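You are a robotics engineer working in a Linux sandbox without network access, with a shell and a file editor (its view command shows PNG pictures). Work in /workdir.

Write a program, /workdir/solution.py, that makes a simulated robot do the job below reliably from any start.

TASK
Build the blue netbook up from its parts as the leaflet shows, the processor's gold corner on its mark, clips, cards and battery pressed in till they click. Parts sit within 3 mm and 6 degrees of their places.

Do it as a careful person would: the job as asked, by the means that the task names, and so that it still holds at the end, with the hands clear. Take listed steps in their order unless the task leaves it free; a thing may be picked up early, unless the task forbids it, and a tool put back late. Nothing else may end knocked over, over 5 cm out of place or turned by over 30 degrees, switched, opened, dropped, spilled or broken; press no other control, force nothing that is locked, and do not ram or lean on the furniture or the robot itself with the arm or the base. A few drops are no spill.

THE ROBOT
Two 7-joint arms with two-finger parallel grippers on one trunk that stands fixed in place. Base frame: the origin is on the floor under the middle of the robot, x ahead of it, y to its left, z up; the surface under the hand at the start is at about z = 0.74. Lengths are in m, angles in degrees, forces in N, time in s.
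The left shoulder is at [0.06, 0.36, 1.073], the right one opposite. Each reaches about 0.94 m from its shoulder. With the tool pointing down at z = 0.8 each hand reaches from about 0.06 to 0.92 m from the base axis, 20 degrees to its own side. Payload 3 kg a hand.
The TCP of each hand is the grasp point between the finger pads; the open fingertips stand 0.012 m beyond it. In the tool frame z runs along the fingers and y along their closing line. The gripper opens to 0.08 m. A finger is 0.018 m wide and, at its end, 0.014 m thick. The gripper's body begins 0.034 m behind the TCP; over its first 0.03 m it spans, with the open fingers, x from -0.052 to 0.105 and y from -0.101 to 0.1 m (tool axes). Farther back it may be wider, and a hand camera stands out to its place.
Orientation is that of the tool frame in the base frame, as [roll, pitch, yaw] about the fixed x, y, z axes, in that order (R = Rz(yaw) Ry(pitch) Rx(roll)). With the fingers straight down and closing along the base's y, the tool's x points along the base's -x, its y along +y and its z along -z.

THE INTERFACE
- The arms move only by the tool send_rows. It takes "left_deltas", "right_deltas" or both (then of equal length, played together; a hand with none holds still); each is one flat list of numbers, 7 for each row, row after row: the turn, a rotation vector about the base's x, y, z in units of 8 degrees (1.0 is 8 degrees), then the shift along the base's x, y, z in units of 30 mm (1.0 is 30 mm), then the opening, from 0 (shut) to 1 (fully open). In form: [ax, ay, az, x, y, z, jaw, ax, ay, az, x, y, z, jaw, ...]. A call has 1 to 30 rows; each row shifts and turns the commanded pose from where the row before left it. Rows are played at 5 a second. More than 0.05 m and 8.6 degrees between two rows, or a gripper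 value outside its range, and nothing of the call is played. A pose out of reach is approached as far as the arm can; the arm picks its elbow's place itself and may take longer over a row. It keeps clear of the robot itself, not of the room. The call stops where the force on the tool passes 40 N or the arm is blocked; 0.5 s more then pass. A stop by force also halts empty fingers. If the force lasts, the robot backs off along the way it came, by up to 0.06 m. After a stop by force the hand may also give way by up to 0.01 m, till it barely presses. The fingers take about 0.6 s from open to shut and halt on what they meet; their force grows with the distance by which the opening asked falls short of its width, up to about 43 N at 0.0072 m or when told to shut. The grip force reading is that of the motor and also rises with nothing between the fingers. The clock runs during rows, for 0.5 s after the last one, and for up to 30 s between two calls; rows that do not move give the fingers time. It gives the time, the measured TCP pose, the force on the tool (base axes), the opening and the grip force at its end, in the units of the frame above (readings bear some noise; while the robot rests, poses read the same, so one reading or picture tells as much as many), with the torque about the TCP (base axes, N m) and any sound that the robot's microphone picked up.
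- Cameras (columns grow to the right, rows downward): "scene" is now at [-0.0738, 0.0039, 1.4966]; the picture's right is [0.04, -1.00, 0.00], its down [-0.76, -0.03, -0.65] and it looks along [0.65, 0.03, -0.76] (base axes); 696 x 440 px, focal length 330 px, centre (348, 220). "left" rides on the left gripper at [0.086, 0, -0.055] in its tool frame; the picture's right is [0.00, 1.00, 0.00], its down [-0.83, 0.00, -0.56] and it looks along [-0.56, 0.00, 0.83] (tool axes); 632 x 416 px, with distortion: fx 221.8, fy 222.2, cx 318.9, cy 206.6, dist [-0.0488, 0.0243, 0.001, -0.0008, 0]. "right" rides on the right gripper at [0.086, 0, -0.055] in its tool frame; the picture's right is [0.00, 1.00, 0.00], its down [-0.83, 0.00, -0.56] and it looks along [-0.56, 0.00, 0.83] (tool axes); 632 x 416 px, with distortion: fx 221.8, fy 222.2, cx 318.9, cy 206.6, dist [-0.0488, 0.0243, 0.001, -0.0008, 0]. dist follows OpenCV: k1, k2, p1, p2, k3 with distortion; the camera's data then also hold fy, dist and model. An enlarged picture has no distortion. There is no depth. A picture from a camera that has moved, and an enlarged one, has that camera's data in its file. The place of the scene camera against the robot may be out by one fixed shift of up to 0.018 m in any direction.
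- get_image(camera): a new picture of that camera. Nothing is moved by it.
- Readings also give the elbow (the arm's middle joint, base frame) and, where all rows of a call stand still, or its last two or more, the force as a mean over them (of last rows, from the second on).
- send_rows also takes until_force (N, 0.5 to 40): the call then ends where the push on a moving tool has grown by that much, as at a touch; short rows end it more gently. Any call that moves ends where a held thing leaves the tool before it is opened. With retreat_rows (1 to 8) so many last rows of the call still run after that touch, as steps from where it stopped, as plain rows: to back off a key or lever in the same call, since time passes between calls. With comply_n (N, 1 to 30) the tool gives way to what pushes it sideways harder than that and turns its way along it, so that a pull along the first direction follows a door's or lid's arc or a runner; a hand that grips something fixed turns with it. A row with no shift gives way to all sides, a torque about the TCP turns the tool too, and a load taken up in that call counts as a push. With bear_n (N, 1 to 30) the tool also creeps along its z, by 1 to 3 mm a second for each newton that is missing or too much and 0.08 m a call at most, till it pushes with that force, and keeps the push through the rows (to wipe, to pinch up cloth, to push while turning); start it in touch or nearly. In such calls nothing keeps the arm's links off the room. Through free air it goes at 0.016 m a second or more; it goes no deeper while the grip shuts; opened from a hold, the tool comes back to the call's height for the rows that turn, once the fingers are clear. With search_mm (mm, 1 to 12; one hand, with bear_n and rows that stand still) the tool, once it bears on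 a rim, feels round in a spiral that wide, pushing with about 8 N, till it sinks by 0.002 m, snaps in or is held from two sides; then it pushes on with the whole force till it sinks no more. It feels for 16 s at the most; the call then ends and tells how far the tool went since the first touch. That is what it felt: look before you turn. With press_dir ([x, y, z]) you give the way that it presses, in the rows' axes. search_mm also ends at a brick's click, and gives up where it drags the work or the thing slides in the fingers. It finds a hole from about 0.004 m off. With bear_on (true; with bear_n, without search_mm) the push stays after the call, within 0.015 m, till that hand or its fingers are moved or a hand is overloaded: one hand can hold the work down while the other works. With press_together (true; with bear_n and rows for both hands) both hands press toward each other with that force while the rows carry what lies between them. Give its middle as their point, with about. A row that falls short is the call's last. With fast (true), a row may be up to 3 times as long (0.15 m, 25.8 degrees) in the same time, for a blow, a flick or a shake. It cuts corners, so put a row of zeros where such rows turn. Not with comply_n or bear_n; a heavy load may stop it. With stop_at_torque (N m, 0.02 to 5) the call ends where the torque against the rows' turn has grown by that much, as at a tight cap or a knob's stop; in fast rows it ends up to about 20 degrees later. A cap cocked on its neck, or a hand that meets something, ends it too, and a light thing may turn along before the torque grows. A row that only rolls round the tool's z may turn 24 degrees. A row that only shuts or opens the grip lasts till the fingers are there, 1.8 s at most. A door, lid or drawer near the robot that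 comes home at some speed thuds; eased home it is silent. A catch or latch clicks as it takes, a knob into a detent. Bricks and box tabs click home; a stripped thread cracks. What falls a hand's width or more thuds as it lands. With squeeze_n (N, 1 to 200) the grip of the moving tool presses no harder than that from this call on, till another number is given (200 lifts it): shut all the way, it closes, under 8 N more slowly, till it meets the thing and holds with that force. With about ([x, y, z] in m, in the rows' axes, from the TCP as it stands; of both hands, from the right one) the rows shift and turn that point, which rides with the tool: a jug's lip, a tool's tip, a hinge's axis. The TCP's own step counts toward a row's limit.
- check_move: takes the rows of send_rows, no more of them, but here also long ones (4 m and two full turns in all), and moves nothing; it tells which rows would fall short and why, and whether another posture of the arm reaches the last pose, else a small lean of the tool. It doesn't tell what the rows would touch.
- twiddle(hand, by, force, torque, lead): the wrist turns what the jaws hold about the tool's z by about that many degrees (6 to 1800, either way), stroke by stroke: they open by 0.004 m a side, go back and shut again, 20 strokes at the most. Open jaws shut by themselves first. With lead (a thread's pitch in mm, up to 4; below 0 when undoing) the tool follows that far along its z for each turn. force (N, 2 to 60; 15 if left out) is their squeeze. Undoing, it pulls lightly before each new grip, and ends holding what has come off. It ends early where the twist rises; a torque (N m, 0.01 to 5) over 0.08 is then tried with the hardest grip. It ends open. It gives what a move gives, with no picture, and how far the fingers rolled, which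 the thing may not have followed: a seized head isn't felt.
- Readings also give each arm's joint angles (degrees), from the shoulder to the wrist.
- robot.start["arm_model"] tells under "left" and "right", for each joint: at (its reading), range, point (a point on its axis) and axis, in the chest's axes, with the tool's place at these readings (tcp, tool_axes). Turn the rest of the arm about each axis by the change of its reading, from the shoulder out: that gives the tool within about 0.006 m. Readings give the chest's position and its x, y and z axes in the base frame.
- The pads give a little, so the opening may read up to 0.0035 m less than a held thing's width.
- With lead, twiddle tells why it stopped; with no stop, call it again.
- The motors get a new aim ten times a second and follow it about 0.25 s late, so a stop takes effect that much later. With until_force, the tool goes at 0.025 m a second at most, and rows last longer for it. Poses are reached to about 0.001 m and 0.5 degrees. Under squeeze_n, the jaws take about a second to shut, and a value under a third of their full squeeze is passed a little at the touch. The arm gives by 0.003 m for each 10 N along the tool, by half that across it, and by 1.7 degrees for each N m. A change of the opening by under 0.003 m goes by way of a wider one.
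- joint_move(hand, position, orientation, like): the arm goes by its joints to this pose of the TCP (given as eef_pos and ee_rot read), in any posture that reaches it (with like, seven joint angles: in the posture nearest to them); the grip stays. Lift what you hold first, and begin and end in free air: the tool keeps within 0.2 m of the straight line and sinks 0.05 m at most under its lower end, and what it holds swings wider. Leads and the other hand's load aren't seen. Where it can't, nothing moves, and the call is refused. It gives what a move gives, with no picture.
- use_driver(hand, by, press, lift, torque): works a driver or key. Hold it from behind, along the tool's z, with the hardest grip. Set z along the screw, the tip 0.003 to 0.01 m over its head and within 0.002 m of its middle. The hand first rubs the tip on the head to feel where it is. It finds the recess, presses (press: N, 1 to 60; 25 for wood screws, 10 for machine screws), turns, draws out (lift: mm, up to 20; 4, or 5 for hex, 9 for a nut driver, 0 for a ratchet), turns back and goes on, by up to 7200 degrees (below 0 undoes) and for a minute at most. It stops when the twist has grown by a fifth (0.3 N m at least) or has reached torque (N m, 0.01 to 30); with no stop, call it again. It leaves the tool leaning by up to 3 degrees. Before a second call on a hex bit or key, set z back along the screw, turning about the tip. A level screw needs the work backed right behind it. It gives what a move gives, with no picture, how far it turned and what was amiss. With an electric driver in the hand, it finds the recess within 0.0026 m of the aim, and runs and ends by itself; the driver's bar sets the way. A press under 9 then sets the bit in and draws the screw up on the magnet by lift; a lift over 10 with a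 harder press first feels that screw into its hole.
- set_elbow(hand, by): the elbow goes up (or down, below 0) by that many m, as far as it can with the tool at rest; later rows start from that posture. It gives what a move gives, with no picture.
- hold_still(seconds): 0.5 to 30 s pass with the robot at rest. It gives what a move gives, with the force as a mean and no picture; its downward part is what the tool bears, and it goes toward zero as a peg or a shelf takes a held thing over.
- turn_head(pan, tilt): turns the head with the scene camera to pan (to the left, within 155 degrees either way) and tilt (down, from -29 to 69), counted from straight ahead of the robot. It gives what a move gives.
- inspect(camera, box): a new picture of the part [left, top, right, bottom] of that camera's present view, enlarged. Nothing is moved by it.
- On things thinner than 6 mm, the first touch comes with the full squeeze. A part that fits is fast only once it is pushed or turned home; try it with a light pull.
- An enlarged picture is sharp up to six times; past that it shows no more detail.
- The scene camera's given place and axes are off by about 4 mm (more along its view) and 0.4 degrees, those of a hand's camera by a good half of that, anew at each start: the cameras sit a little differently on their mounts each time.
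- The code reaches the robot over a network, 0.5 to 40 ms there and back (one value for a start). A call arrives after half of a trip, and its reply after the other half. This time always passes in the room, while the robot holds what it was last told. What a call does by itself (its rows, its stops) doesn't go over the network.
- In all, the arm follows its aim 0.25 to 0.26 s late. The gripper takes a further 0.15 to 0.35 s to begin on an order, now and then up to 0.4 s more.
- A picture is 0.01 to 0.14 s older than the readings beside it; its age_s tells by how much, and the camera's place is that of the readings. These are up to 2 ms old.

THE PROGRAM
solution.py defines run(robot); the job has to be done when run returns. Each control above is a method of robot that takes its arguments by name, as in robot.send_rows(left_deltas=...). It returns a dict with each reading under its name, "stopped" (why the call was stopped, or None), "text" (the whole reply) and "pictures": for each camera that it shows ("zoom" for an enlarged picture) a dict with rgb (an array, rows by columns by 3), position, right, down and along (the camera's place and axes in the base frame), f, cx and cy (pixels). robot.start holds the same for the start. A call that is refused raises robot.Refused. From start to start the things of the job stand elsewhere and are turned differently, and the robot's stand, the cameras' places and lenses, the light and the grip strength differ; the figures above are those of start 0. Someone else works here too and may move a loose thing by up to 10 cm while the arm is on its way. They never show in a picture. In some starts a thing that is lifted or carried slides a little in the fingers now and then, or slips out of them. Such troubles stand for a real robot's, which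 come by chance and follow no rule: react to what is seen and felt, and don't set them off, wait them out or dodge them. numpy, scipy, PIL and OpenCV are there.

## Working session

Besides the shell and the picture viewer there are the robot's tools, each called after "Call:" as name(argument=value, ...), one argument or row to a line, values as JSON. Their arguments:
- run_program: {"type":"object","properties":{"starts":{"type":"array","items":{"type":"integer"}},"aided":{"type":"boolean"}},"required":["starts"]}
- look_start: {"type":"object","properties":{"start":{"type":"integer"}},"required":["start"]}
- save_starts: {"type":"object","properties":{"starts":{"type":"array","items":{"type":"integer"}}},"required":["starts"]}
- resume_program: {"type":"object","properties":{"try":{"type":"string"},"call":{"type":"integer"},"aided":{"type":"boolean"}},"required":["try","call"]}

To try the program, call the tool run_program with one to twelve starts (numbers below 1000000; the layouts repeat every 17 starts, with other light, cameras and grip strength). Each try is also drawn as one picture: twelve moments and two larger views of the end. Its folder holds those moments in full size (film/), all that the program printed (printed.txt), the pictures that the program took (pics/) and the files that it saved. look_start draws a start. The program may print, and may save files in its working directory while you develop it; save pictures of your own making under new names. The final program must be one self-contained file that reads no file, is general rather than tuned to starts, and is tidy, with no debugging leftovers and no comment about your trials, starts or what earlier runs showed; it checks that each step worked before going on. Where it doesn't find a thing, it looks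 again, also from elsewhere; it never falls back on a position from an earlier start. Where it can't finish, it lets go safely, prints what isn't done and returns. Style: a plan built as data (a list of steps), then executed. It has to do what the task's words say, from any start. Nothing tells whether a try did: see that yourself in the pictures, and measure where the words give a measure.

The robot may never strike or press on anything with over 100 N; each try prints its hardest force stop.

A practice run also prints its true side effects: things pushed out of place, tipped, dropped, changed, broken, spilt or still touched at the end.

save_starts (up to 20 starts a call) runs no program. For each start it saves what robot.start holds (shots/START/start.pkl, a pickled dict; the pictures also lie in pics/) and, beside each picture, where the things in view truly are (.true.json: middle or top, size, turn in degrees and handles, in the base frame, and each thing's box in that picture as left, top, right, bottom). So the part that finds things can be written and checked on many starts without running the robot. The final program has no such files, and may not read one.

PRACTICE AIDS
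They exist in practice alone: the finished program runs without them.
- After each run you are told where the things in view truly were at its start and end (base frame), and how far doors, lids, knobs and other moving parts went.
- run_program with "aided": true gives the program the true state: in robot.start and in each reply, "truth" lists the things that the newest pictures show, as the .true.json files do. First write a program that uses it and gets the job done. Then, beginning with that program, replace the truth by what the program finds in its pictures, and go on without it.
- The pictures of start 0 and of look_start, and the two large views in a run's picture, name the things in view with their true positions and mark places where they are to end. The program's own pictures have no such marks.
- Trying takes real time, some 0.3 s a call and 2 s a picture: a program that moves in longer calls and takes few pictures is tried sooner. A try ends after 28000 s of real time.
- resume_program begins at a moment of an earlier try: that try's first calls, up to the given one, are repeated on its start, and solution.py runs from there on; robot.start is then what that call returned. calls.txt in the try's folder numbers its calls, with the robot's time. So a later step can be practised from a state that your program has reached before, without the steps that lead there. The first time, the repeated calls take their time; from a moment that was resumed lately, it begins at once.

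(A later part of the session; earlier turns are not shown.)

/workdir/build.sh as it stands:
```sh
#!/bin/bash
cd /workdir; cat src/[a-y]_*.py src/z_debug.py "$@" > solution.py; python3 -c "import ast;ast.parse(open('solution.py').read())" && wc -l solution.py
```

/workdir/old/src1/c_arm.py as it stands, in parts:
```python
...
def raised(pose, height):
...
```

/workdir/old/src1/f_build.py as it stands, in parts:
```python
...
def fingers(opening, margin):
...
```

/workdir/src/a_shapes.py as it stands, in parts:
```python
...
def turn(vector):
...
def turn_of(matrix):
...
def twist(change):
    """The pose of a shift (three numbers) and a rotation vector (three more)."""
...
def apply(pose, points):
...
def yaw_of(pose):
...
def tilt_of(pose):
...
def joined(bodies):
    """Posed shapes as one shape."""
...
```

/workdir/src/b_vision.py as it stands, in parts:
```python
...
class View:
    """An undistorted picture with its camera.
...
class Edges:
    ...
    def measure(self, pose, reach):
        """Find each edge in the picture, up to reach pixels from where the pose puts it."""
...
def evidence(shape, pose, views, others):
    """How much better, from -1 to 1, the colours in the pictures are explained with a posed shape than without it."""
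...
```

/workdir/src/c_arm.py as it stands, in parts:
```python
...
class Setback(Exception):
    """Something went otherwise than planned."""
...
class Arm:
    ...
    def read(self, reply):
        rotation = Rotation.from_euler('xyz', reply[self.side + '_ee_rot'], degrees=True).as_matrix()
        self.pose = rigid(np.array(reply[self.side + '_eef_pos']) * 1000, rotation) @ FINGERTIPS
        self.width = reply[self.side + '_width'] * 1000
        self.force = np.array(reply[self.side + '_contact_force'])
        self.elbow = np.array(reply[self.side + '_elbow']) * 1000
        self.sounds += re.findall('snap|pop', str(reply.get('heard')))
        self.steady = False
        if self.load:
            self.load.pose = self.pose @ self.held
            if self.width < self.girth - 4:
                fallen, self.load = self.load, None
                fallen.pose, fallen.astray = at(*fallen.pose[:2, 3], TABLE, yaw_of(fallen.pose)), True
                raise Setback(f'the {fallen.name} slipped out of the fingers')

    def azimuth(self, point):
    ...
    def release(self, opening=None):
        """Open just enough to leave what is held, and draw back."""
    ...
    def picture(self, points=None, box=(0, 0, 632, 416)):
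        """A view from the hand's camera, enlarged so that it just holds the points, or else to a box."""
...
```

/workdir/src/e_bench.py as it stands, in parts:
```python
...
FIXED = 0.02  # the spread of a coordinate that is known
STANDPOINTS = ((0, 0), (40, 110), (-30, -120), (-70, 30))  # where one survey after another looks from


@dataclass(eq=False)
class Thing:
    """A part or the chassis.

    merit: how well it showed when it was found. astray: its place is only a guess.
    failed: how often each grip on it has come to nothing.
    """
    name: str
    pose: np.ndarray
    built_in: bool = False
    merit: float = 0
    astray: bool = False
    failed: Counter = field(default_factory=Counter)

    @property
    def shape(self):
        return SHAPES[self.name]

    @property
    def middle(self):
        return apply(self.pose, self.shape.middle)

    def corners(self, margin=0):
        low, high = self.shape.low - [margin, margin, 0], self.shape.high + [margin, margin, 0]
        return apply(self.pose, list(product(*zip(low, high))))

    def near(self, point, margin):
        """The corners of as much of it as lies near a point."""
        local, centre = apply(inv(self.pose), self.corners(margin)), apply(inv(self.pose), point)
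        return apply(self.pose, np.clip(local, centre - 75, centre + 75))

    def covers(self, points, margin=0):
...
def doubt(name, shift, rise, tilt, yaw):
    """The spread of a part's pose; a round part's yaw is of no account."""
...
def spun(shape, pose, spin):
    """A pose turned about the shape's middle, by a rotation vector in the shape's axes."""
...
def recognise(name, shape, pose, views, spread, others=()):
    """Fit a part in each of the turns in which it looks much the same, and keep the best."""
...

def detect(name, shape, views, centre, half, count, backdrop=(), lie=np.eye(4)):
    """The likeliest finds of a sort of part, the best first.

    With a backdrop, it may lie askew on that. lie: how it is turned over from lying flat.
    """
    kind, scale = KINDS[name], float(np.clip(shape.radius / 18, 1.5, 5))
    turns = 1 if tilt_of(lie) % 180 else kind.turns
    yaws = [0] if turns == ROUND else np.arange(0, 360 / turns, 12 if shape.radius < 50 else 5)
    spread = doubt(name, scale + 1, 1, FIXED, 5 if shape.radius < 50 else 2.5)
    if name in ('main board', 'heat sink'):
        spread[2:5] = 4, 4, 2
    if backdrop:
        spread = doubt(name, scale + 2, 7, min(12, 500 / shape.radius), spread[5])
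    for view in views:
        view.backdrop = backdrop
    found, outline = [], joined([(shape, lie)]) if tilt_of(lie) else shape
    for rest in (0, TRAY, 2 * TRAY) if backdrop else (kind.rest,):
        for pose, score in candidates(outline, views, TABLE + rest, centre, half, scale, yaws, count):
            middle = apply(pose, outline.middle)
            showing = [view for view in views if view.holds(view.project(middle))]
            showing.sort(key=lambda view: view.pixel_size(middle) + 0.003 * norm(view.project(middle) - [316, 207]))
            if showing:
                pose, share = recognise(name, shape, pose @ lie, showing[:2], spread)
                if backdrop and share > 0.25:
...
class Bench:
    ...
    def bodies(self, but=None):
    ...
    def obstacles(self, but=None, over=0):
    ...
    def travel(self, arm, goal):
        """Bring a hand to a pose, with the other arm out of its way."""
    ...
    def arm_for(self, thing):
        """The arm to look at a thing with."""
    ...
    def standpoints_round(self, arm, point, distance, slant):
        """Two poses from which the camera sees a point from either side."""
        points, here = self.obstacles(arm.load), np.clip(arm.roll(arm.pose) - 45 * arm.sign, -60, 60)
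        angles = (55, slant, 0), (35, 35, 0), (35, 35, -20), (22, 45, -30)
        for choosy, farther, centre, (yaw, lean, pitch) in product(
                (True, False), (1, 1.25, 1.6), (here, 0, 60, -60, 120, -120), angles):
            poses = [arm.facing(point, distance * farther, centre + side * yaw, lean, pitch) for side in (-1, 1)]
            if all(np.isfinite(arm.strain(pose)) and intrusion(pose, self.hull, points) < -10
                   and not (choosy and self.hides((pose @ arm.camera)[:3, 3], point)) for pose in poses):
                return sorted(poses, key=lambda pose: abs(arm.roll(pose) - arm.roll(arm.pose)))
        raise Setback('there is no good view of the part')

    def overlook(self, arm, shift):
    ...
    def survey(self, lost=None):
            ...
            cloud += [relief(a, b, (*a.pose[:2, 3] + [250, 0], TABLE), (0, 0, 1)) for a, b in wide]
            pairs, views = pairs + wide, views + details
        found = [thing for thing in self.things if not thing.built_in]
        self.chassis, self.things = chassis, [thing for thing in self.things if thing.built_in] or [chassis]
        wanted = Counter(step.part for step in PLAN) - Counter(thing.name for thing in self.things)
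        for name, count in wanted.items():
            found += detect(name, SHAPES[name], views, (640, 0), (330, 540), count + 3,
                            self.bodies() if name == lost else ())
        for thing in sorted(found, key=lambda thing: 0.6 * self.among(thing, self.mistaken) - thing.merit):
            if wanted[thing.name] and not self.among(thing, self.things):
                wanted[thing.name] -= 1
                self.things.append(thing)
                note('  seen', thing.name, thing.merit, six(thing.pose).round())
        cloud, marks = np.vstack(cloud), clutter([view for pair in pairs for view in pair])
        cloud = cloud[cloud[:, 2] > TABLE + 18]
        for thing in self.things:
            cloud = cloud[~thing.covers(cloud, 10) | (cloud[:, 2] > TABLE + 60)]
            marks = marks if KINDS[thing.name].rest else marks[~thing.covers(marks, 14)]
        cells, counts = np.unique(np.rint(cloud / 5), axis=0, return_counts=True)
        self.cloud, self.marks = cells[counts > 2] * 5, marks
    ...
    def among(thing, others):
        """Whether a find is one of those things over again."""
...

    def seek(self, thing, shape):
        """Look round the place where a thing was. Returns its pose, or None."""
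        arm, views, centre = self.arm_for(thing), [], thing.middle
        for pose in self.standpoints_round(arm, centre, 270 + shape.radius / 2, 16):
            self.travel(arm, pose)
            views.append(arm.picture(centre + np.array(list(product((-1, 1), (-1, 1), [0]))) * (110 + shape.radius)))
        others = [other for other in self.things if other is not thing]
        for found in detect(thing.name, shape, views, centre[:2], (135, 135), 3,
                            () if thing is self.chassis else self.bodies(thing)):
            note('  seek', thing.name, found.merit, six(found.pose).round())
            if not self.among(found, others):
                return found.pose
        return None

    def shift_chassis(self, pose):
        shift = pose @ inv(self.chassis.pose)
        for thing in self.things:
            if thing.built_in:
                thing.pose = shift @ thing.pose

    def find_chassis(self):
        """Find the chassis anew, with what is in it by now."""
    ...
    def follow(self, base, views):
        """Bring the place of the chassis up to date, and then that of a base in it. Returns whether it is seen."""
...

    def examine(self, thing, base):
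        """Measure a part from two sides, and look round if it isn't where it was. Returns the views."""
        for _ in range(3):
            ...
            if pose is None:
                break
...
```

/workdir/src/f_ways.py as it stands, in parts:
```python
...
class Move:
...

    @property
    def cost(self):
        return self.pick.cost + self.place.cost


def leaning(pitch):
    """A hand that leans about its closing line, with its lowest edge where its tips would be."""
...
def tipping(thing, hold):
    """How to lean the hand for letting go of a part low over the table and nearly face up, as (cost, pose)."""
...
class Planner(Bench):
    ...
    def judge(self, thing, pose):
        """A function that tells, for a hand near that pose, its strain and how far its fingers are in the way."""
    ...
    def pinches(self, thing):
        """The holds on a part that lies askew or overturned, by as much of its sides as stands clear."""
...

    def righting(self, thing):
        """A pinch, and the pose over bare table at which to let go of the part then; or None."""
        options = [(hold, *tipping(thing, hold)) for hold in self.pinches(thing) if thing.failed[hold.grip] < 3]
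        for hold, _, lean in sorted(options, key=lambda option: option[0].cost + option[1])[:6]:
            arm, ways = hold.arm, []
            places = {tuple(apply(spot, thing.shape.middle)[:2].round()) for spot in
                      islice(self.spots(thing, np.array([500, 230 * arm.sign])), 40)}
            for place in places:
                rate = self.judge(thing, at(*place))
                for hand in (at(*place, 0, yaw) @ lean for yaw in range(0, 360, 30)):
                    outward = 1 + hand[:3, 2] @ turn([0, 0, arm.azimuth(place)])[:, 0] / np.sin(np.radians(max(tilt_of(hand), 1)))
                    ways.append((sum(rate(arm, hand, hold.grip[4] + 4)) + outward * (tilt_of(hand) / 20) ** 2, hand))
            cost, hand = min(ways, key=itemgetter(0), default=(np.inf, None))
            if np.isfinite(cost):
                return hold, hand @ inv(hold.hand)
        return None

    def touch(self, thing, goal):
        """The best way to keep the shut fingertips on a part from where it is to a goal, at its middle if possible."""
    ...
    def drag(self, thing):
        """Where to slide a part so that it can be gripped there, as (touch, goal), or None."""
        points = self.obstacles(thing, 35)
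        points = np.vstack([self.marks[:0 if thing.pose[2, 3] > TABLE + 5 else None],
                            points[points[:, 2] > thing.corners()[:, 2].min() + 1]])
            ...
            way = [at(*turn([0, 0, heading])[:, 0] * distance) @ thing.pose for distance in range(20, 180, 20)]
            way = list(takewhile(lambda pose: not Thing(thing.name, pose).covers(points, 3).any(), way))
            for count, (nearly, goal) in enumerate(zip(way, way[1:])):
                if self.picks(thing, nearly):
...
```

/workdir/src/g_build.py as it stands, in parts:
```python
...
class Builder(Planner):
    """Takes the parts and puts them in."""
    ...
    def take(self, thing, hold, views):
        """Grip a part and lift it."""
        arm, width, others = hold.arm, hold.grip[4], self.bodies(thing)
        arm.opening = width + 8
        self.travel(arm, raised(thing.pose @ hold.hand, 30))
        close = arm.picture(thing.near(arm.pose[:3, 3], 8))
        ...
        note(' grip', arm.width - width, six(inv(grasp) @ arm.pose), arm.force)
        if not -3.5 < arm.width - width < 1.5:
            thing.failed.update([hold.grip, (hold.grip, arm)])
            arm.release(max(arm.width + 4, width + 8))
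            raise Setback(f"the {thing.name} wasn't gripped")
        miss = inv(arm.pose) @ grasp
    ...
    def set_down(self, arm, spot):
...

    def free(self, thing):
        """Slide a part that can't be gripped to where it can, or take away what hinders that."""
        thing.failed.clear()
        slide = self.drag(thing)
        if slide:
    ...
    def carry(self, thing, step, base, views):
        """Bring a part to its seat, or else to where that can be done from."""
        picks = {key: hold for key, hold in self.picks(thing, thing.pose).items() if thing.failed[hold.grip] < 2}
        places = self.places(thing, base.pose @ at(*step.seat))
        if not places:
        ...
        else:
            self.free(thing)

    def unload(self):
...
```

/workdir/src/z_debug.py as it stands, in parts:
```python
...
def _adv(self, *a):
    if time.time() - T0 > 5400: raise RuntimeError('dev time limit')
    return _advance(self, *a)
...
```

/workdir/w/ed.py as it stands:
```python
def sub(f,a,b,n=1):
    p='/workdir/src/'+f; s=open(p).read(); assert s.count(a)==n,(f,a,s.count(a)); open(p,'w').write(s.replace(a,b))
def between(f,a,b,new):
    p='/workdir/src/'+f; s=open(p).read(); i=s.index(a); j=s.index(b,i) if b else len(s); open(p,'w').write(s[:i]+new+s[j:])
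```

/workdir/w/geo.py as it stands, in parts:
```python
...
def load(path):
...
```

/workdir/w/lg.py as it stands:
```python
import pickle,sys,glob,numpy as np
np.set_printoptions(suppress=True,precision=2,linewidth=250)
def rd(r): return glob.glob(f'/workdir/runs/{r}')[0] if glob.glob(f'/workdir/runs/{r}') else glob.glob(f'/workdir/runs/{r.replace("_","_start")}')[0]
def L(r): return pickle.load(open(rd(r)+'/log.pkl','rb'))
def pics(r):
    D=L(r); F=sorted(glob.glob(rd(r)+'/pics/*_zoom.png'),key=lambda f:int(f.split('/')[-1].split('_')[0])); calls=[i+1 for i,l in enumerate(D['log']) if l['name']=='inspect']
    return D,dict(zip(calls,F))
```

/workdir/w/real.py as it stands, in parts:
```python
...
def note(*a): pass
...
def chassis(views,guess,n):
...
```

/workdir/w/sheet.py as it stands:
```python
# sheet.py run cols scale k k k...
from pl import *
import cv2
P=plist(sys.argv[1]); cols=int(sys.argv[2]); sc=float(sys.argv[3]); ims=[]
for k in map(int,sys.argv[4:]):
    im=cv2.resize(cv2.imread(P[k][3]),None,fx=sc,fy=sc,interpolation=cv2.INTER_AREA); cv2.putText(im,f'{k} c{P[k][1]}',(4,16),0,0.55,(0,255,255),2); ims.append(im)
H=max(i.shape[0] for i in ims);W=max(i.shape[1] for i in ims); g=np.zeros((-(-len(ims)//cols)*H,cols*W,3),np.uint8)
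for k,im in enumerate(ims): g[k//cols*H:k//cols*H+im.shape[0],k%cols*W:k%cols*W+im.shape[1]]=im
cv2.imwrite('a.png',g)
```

```bash
cd /workdir/w && python3 sheet.py 022_38 3 0.7 101 103 107 109 105 106 && OMP_NUM_THREADS=1 python3 t31.py
```

```text
clip (105, 106)
   (0, 0, 0) 3s *0.90+0.89 e0.44 t8 | *0.93+0.86 e0.44 t7 | 0.77+1.00 e0.14 t5 | *0.87+0.89 e0.45 t12
   (180, 0, 0) 3s *0.90+0.90 e0.44 t171 | *0.93+0.86 e0.44 t169 | 0.77+1.00 e0.15 t174 | *0.87+0.89 e0.45 t167
   (75, 0, 0) 6s *0.90+0.64 e0.31 t111 | *0.91+0.59 e0.28 t114 | 0.76+0.64 e0.11 t124 | 0.75+0.64 e0.03 t96
storage card (170, 171)
   (0, 0, 0) 10s 0.52+0.47 e0.16 t25
   (180, 0, 0) 11s 0.76+0.61 e0.10 t156 | 0.74+0.51 e0.06 t159
   (75, 0, 0) 12s 0.80+0.50 e0.14 t80 | *0.78+0.50 e0.14 t83 | 0.79+0.49 e0.15 t80 | 0.81+0.46 e0.16 t81
   (-75, 0, 0) 9s 0.80+0.59 e0.17 t80 | 0.81+0.55 e0.00 t80 | 0.77+0.56 e0.18 t80 | 0.80+0.52 e0.16 t81
   (0, 75, 0) 10s 0.72+0.66 e-0.05 t75 | 0.71+0.61 e-0.08 t75 | 0.72+0.53 e-0.07 t76 | 0.71+0.44 e-0.02 t74
storage card (206, 207)
   (0, 0, 0) 10s 0.52+0.54 e-0.07 t16 | 0.53+0.51 e-0.06 t14
   (180, 0, 0) 11s *0.84+0.44 e0.46 t160
   (75, 0, 0) 11s 0.77+0.70 e0.31 t75 | 0.74+0.71 e0.19 t74 | 0.75+0.66 e0.31 t104 | 0.76+0.56 e0.30 t74
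   (-75, 0, 0) 10s 0.74+0.68 e0.31 t75 | 0.78+0.62 e0.31 t76 | 0.78+0.58 e0.28 t74 | 0.76+0.59 e0.30 t74
   (0, 75, 0) 10s 0.69+0.73 e0.03 t88 | 0.70+0.51 e0.06 t90 | 0.70+0.41 e-0.03 t72
storage card (162, 163)
   (0, 0, 0) 8s *0.93+0.88 e0.55 t15 | *0.80+0.90 e0.55 t16 | *0.67+0.87 e0.55 t16 | *0.61+0.87 e0.55 t16
   (180, 0, 0) 8s 0.78+0.56 e0.05 t154 | 0.79+0.51 e0.18 t159 | 0.77+0.40 e0.13 t163 | 0.76+0.42 e0.05 t162
   (75, 0, 0) 7s 0.76+0.73 e0.27 t87 | 0.78+0.68 e0.28 t86 | 0.79+0.61 e0.30 t86
   (-75, 0, 0) 8s 0.78+0.81 e0.26 t93 | 0.78+0.75 e0.29 t93 | 0.79+0.72 e0.15 t89 | 0.80+0.60 e0.29 t94
   (0, 75, 0) 12s 0.77+0.41 e-0.17 t70 | 0.72+0.44 e0.23 t76
```

View /workdir/w/a.png

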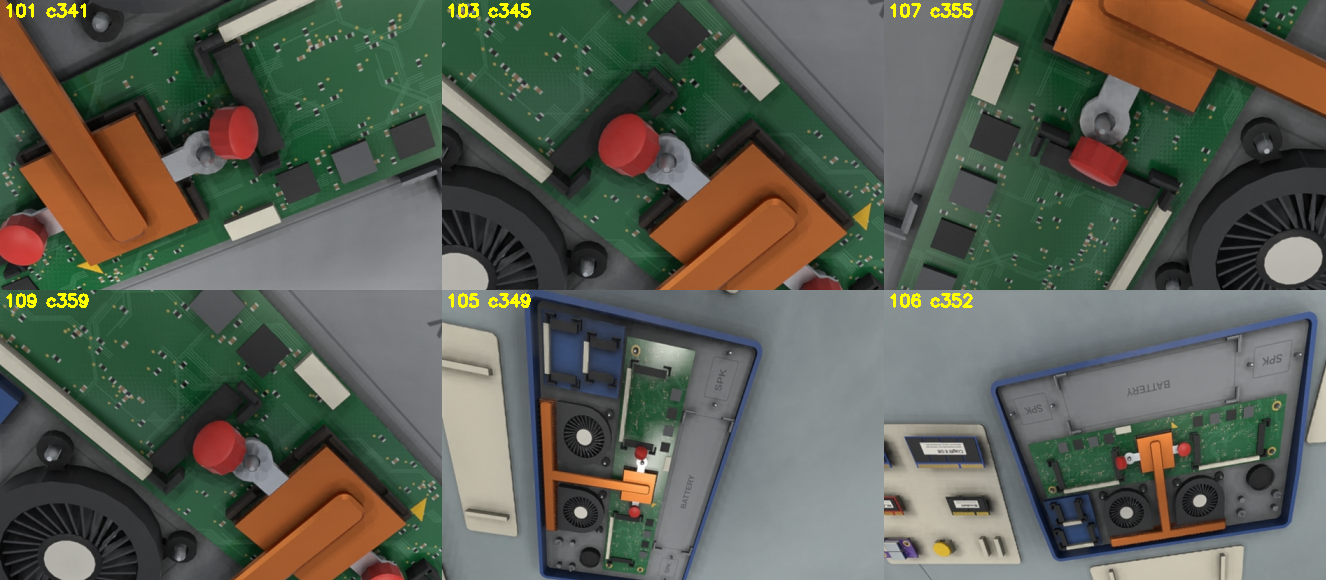

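```bash
cd /workdir/w && cat > e40.py <<'EOF'
from ed import *
E='e_bench.py'
sub(E,'''STANDPOINTS = ((0, 0), (40, 110), (-30, -120), (-70, 30))  # where one survey after another looks from
''','''STANDPOINTS = ((0, 0), (40, 110), (-30, -120), (-70, 30))  # where one survey after another looks from
UPSETS = (0, 180, 75, -75)  # how far about its length a part that has fallen may be turned over
''')
sub(E,'''    merit: how well it showed when it was found. astray: its place is only a guess.
    failed: how often each grip on it has come to nothing.
''','''    merit: how well it showed when it was found. astray: its place is only a guess.
    handled: it has been in the fingers. failed: how often each grip on it has come to nothing.
''')
sub(E,'''    astray: bool = False
''','''    astray: bool = False
    handled: bool = False
''')
sub(E,'''    def corners(self, margin=0):
''','''    @property
    def may_tumble(self):
        return self.handled and self.shape.radius < 45

    def corners(self, margin=0):
''')
sub(E,'''    def near(self, point, margin):
''','''    def level(self, height):
        """Its pose if it lay face up, in the same heading, with its middle at that height."""
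        heading = np.degrees(np.arctan2(self.pose[1, 0], self.pose[0, 0]))
        return at(*self.middle[:2], height, heading) @ at(*-self.shape.middle)

    def near(self, point, margin):
''')
between(E,'def detect(','    spread = doubt(name, scale + 1','''def tumbled(thing, views, others):
    """Fit a part that may lie askew, on edge or overturned, and keep what the pictures bear out best."""
    name, shape, level, fits = thing.name, thing.shape, thing.level(thing.middle[2]), []
    tilts = (35, 70) if KINDS[name].turns == ROUND else (35, 70, 110)
    spins = [(0, 0, 0), *(tilt * turn([0, 0, way])[:, 0] for tilt, way in product(tilts, range(0, 360, 60)))]
    spins += [] if KINDS[name].turns == ROUND else [(180, 0, 0)]
    for spin, yaw in product(spins, (0, 180)[:KINDS[name].twins]):
        pose = fit(shape, spun(shape, spun(shape, level, spin), (0, 0, yaw)), views, doubt(name, 4, 4, 14, 8), others)[0]
        pose, share = fit(shape, pose, views, doubt(name, 1, 1, 5, 3), others)
        fits.append((share + evidence(shape, pose, views, others) - tilt_of(pose) / 1200, pose))
    return recognise(name, shape, max(fits, key=itemgetter(0))[1], views, doubt(name, 1, 1, 2, 2), others)


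def detect(name, shape, views, centre, half, count, backdrop=(), upset=0):
    """The likeliest finds of a sort of part, the best first.

    With a backdrop, it may lie askew on that. upset: how far it is turned over from lying flat.
    """
    kind, scale = KINDS[name], float(np.clip(shape.radius / 18, 1.5, 5))
    turns, lie = 1 if upset % 180 else kind.turns, twist([0, 0, 0, upset, 0, 0])
    lie = raised(lie, shape.low[2] - apply(lie, shape.points)[:, 2].min())
    yaws = [0] if turns == ROUND else np.arange(0, 360 / turns, 12 if shape.radius < 50 else 5)
''')
sub(E,'joined([(shape, lie)]) if tilt_of(lie) else shape','joined([(shape, lie)]) if upset else shape')
sub(E,'''        """Two poses from which the camera sees a point from either side."""''','''        """Two poses from which the camera sees a point from either side, if there are such."""''')
sub(E,'''        raise Setback('there is no good view of the part')
''','''        return []
''')
sub(E,'''        for thing in sorted(found, key=lambda thing: 0.6 * self.among(thing, self.mistaken) - thing.merit):
            if wanted[thing.name] and not self.among(thing, self.things):
                wanted[thing.name] -= 1
''','''        for thing in sorted(found, key=self.credit, reverse=True):
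            if wanted[thing.name] and not self.among(thing, self.things):
                wanted[thing.name] -= 1
                thing.handled |= chassis.covers(thing.middle)
''')
between(E,'    def seek(self','    def shift_chassis','''    def credit(self, find):
        return find.merit - 0.6 * self.among(find, self.mistaken)

    def seek(self, thing, shape):
        """Look round the place where a thing was. Returns its pose, or None."""
        arm, views, centre = self.arm_for(thing), [], thing.middle
        for pose in self.standpoints_round(arm, centre, 270 + shape.radius / 2, 16):
            self.travel(arm, pose)
            views.append(arm.picture(centre + np.array(list(product((-1, 1), (-1, 1), [0]))) * (110 + shape.radius)))
        others, finds = [other for other in self.things if other is not thing], []
        backdrop = () if thing is self.chassis else self.bodies(thing)
        for upset in UPSETS if thing.may_tumble else (0,):
            if views and all(self.credit(find) < 1.6 for find in finds):
                found = detect(thing.name, shape, views, centre[:2], (135, 135), 3, backdrop, upset)
                finds += [find for find in found if not self.among(find, others)]
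        for find in sorted(finds, key=self.credit, reverse=True)[:2]:  # dev
            note('  seek', thing.name, find.merit, six(find.pose).round())
        return max(finds, key=self.credit).pose if finds else None

''')
between(E,'    def examine(self',None,'''    def measure(self, thing, views):
        """Fit a part to views of it, as it was thought to lie or else anyhow. Returns whether they bear it out."""
        shape, others = thing.shape, self.bodies(thing)
        spread = doubt(thing.name, 2.5, 2, min(5, 200 / shape.radius), min(4, 200 / shape.radius))
        pose, share = recognise(thing.name, shape, thing.pose, views, spread, others)
        note(' examine', thing.name, share, six(pose) - [0, 0, TABLE, 0, 0, 0], tilt_of(pose), evidence(shape, pose, views, others))
        if thing.may_tumble and share < (0.75 if thing.astray else 0.55):
            gain = evidence(shape, pose, views, others)
            other, other_share = tumbled(thing, views, others)
            other_gain = evidence(shape, other, views, others)
            note(' tumbled', other_share, six(other) - [0, 0, TABLE, 0, 0, 0], tilt_of(other), other_gain)
            if other_gain > 0.08 and other_share + other_gain > share + gain + 0.1:
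                pose, share = other, other_share
        if share > 0.5:
            thing.pose = pose
        return share > 0.5

    def examine(self, thing, base):
        """Measure a part from two sides, and look round if it isn't where it was. Returns the views."""
        for _ in range(3):
            last, arm = thing.pose, self.arm_for(thing)
            if thing.astray:
                thing.pose = self.seek(thing, thing.shape)
                if thing.pose is None:
                    thing.pose = last
                    break
            arm, inside, views, wide = self.arm_for(thing), self.chassis.covers(thing.middle), [], []
            for pose in self.standpoints_round(arm, thing.middle, 150 + 0.7 * thing.shape.radius, 26):
                self.travel(arm, pose)
                views.append(arm.picture(thing.corners(15)))
                wide += [arm.picture(self.chassis.corners())] if inside else []
            if wide and not self.follow(base, views + wide):
                before = self.chassis.pose
                self.find_chassis()
                thing.pose = self.chassis.pose @ inv(before) @ thing.pose
                continue
            if views and self.measure(thing, views):
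                thing.astray = False
                return views
            if thing.astray:
                self.mistaken.append(Thing(thing.name, thing.pose))
            thing.pose, thing.astray = last, True
        self.things.remove(thing)
        self.mistaken.append(thing)
        raise Setback(f"the {thing.name} isn't where it was")
''')
sub(E,'''            last, arm = thing.pose, self.arm_for(thing)
            if thing.astray:
                thing.pose = self.seek(thing, thing.shape)
                if thing.pose is None:
                    thing.pose = last
                    break
''','''            last, pose = thing.pose, self.seek(thing, thing.shape) if thing.astray else thing.pose
            if pose is None:
                break
            thing.pose = pose
''')
C='c_arm.py'
sub(C,'if self.width < self.girth - 4:','if self.width < max(self.girth - 4, self.girth / 2):')
sub(C,'''fallen.pose, fallen.astray = at(*fallen.pose[:2, 3], TABLE, yaw_of(fallen.pose)), True''','''fallen.pose, fallen.astray = fallen.level(TABLE + 3), True''')
F='f_ways.py'
between(F,'    def righting(self','    def touch(self','''    def righting(self, thing):
        """A pinch, and the pose over bare table at which to let go of the part then; or None."""
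        options = [(hold, *tipping(thing, hold)) for hold in self.pinches(thing) if thing.failed[hold.grip] < 3]
        for hold, _, lean in sorted(options, key=lambda option: option[0].cost + option[1])[:6]:
            arm, ways = hold.arm, []
            spots = islice(self.spots(thing, np.array([500, 230 * arm.sign])), 40)
            for place in {tuple(apply(spot, thing.shape.middle)[:2].round()) for spot in spots}:
                rate = self.judge(thing, at(*place))
                for hand in (at(*place, 0, yaw) @ lean for yaw in range(0, 360, 30)):
                    inward = 1 + np.cos(np.arctan2(hand[1, 2], hand[0, 2]) - np.radians(arm.azimuth(place)))
                    ways.append((sum(rate(arm, hand, hold.grip[4] + 4)) + inward * (tilt_of(hand) / 20) ** 2, hand))
            cost, hand = min(ways, key=itemgetter(0), default=(np.inf, None))
            if np.isfinite(cost):
                return hold, hand @ inv(hold.hand)
        return None

''')
sub(F,'''        """Where to slide a part so that it can be gripped there, as (touch, goal), or None."""
        points = self.obstacles(thing, 35)
''','''        """Where to slide a part so that it can be gripped, as (touch, goal), or None. It can't leave the chassis."""
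        points, inside = self.obstacles(thing, 35), self.chassis.covers(thing.middle)
''')
sub(F,'''            way = list(takewhile(lambda pose: not Thing(thing.name, pose).covers(points, 3).any(), way))
''','''            way = takewhile(lambda pose: not Thing(thing.name, pose).covers(points, 3).any(), way)
            way = [pose for pose in way if not inside or self.chassis.covers(apply(pose, thing.shape.points), -5).all()]
''')
G='g_build.py'
sub(G,'''        arm.opening = width + 8
''','''        arm.opening = width + hold.gap
''')
sub(G,'''        if not -3.5 < arm.width - width < 1.5:
            thing.failed.update([hold.grip, (hold.grip, arm)])
            arm.release(max(arm.width + 4, width + 8))
''','''        thing.handled = True
        if not max(width - 3.5, 1) < arm.width < width + 1.5:
            thing.failed.update([hold.grip, (hold.grip, arm)])
            arm.release(max(arm.width + 4, width + hold.gap))
''')
between(G,'    def free(self','        slide = self.drag','''    def free(self, thing, views):
        """Lay a part that can't be gripped face up on the table, slide it to where it can, or take away what hinders."""
        righting = (tilt_of(thing.pose) > 8 or self.chassis.covers(thing.middle)) and self.righting(thing)
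        if righting:
            hold, pose = righting
            note(' righting', hold.arm.side, hold.grip, hold.gap, hold.lift, tilt_of(thing.pose @ hold.hand), tilt_of(pose @ hold.hand), six(pose))
            self.take(thing, hold, views)
            self.set_down(hold.arm, pose)
            thing.pose, thing.astray = thing.level(TABLE + 3), True
            return thing.failed.clear()
        thing.failed.clear()
''')
sub(G,'''            self.free(thing)
''','''            self.free(thing, views)
''')
sub(G,'''        picks = {key: hold for key, hold in self.picks(thing, thing.pose).items() if thing.failed[hold.grip] < 2}
''','''        picks = self.picks(thing, thing.pose) if tilt_of(thing.pose) < 60 else {}
        picks = {key: hold for key, hold in picks.items() if thing.failed[hold.grip] < 2}
''')
EOF
python3 e40.py && cd .. && ./final.sh && awk 'length>120{print FILENAME": "FNR": "length}' solution.py
```

```text
1658 lines; longest 121 ; note/six: []
undefined set()
solution.py: 886: 121
solution.py: 1534: 121
```

```bash
cd /workdir/w && cat > e41.py <<'EOF'
from ed import *
E='e_bench.py'
sub(E,'''        pose = fit(shape, spun(shape, spun(shape, level, spin), (0, 0, yaw)), views, doubt(name, 4, 4, 14, 8), others)[0]
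        pose, share = fit(shape, pose, views, doubt(name, 1, 1, 5, 3), others)
''','''        pose = spun(shape, spun(shape, level, spin), (0, 0, yaw))
        for spread in (doubt(name, 4, 4, 14, 8), doubt(name, 1, 1, 5, 3)):
            pose, share = fit(shape, pose, views, spread, others)
''')
sub('g_build.py','''"""Lay a part that can't be gripped face up on the table, slide it to where it can, or take away what hinders."""''','''"""For a part that can't be carried as it lies: right it, slide it, or take away what hinders that."""''')
EOF
python3 e41.py; cat ov.py | head -30; cat > t40.py <<'EOF'
from dev import *
from lg import pics
import multiprocessing as mp, sys
def note(*a): pass
def getviews(P,f):
    return [View(load(P[v['call']][:-4]),v['given'],inv(v['given'])@v['pose'],v['gain'],[(PALM,v['robot'][0])]+[(FINGER,p) for p in v['robot'][1:]]) for v in f['views']]
def job(r):
    D,P=pics(r); G={}
    for f in D['fits']:
        if f['by'] in('<listcomp>','recognise') and abs(f['spread'][0]-2.5)<1e-6 and f['spread'][2]==2 and SHAPES[f['name']].radius<45:
            G.setdefault(f['call'],[]).append(f)
    for c,fs in G.items():
        f=max(fs,key=lambda f:f['share'])
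        if f['share']>0.78: continue
        vs=getviews(P,f); O=[(SHAPES[n],p) for n,p in f['others']]; S=SHAPES[f['name']]; t=time.time()
        g=evidence(S,f['pose'],vs,O); p,s=tumbled(Thing(f['name'],f['start']),vs,O); e=evidence(S,p,vs,O)
        d=norm(turn_of((inv(p)@f['pose'])[:3,:3])) if KINDS[f['name']].turns!=ROUND else tilt_of(inv(p)@f['pose'])
        print(r,c,'%-14s plain %.2f %.2f | tumbled %.2f %.2f tilt %3d  d %.1f mm %d deg %s %.0fs'%(f['name'],f['share'],g,s,e,tilt_of(p),norm(apply(p,S.middle)-apply(f['pose'],S.middle)),d,'OVERRIDE' if e>.08 and s+e>f['share']+g+.1 and s>.5 else '',time.time()-t),flush=True)
if __name__=='__main__':
    with mp.Pool(2) as pool: pool.map(job,sys.argv[1:],1)
EOF
OMP_NUM_THREADS=1 timeout 560 python3 t40.py 021_27 021_20 021_23 021_24 023_39 023_38
```

```text
# ov.py run call[:name] ... : overlays of the last fits made at these calls
from dev import *
from lg import *
def mk(v,F):
    w=View(load(F[v['call']][:-4]),v['given'],inv(v['given'])@v['pose'],v['gain'],[(FINGER if k>=len(v["robot"])-2 else PALM,p) for k,p in enumerate(v["robot"])]); w.call=v['call']; return w
def getfit(D,F,call,name=None,k=-1):
    fs=[f for f in D['fits'] if f['call']==call and (not name or name in f['name'])]
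    f=dict(max(fs,key=lambda f:f['share']) if fs[k]['by'] in('recognise','<listcomp>') else fs[k]); f['views']=[mk(v,F) for v in f['views']]; f['others']=[(SHAPES[n],p) for n,p in f['others']]; f['shape']=SHAPES[f['name']]; return f
if __name__=='__main__':
    ims=[]; r=None
    for a in sys.argv[1:]:
        if '_' in a: r=a; D,F=pics(r); continue
        if a[0]=='p': ims.append(load(F[int(a[1:])][:-4])['rgb']); continue
        c,n,vi=(a.split(':')+['',''])[:3]; f=getfit(D,F,int(c),n)
        for v in ([f['views'][int(vi)]] if vi else f['views']):
            im=overlay(v,[(f['shape'],f['pose'])],f['others']); cv2.putText(im,'%s %d %s %.2f'%(r,v.call,f['name'],f['share']),(5,15),0,.5,(255,255,0),1); ims.append(im)
    grid('a',ims,min(len(ims),2 if len(ims)<=4 else 3))
021_27 290 clip           plain 0.00 -0.53 | tumbled 0.00 -0.53 tilt   0  d 0.0 mm 0 deg  7s
021_20 277 fan            plain 0.77 0.56 | tumbled 0.77 0.56 tilt   0  d 0.0 mm 0 deg  46s
021_27 618 storage card   plain 0.73 0.47 | tumbled 0.72 0.47 tilt   2  d 0.1 mm 0 deg  50s
021_20 607 storage card   plain 0.75 0.67 | tumbled 0.75 0.67 tilt   0  d 0.0 mm 0 deg  47s
021_27 703 USB board      plain 0.76 0.22 | tumbled 0.77 0.22 tilt   1  d 0.0 mm 0 deg  48s
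021_20 651 storage card   plain 0.72 0.40 | tumbled 0.80 0.38 tilt  40  d 7.8 mm 38 deg  52s
021_23 154 fan            plain 0.74 0.75 | tumbled 0.77 0.75 tilt   0  d 0.0 mm 0 deg  54s
021_20 750 USB board      plain 0.76 0.39 | tumbled 0.80 0.39 tilt   0  d 0.0 mm 0 deg  51s
021_23 530 storage card   plain 0.71 0.48 | tumbled 0.70 0.48 tilt   1  d 0.1 mm 0 deg  55s
021_24 577 storage card   plain 0.77 0.49 | tumbled 0.77 0.49 tilt   1  d 0.0 mm 0 deg  51s
021_23 544 storage card   plain 0.71 0.49 | tumbled 0.72 0.55 tilt   7  d 2.3 mm 7 deg  53s
021_24 589 storage card   plain 0.75 0.45 | tumbled 0.75 0.46 tilt   3  d 0.0 mm 0 deg  49s
021_23 677 USB board      plain 0.48 0.22 | tumbled 0.49 0.22 tilt   0  d 0.1 mm 0 deg  54s
021_24 671 USB board      plain 0.69 0.30 | tumbled 0.69 0.30 tilt   0  d 0.0 mm 0 deg  56s
021_23 691 USB board      plain 0.61 0.16 | tumbled 0.62 0.16 tilt   1  d 0.0 mm 0 deg  56s
023_39 429 memory module  plain 0.70 0.54 | tumbled 0.73 0.54 tilt  29  d 0.0 mm 1 deg  58s
023_38 122 processor      plain 0.72 0.21 | tumbled 0.74 0.21 tilt   1  d 0.0 mm 0 deg  49s
023_39 501 wireless card  plain 0.13 -0.10 | tumbled 0.50 0.18 tilt   0  d 9.1 mm 179 deg  48s
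023_38 155 processor      plain 0.69 0.46 | tumbled 0.74 0.46 tilt   3  d 0.6 mm 3 deg  47s
023_38 310 clip           plain 0.75 0.60 | tumbled 0.74 0.60 tilt   2  d 0.1 mm 0 deg  12s
023_39 565 storage card   plain 0.20 0.03 | tumbled 0.63 0.60 tilt   7  d 15.4 mm 179 deg OVERRIDE 53s
023_38 516 storage card   plain 0.73 0.65 | tumbled 0.74 0.65 tilt   1  d 0.0 mm 0 deg  50s
```

```bash
cd /workdir/w && python3 - <<'EOF'
from ed import *
sub('e_bench.py','other_share + other_gain > share + gain + 0.1:','other_share + other_gain > share + gain + 0.15:')
EOF
cat > inject.py <<'EOF'
# DEV: let go of a carried part now and then (once a step at most), and go on after failed steps
_rng = np.random.default_rng(int(time.time() * 1000) % 100000); DROP_RATE = 0.55; DROPPED = [0]
_send = Arm.send
def _dropping(self, path, **options):
    if self.load and not DROPPED[0] and not options and len(path) > 4 and sys._getframe(1).f_code.co_name == 'cross' and norm((path[-1] - self.pose)[:2, 3]) > 60 and _rng.random() < DROP_RATE * (1 if self.load.shape.radius < 45 else 0.5):
        DROPPED[0] = 1
        k = int(len(path) * _rng.uniform(0.3, 1) ** 0.45); load, self.load = self.load, None
        tools = [p @ inv(FINGERTIPS) for p in (self.pose, *path[:k + 1])]
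        rows = [[*turn_of(b[:3, :3] @ a[:3, :3].T) / 8, *(b - a)[:3, 3] / 30, 0] for a, b in zip(tools, tools[1:])]
        for r in rows[-3:]: r[6] = min(1, (self.width + 8) / 80)
        for first in range(0, len(rows), 30): self.read(self.robot.send_rows(**{self.side + '_deltas': np.round(rows[first:first + 30], 6).ravel().tolist()}))
        note('INJECT', load.name, self.pose[:3, 3].round()); self.load = load; self.opening = 0
        _send(self, [self.pose]); return _send(self, [self.pose] * 3)
    return _send(self, path, **options)
Arm.send = _dropping
_perform = Builder.perform
def _perf(self, step):
    DROPPED[0] = 0
    if not _perform(self, step): note('STEP FAILED', step.part); print('STEP FAILED', step.part)
    return True
Builder.perform = _perf
EOF
cd .. && sed -i 's/T0 > 5400/T0 > 7200/' src/z_debug.py && ./build.sh w/inject.py
```

```text
1744 solution.py
```

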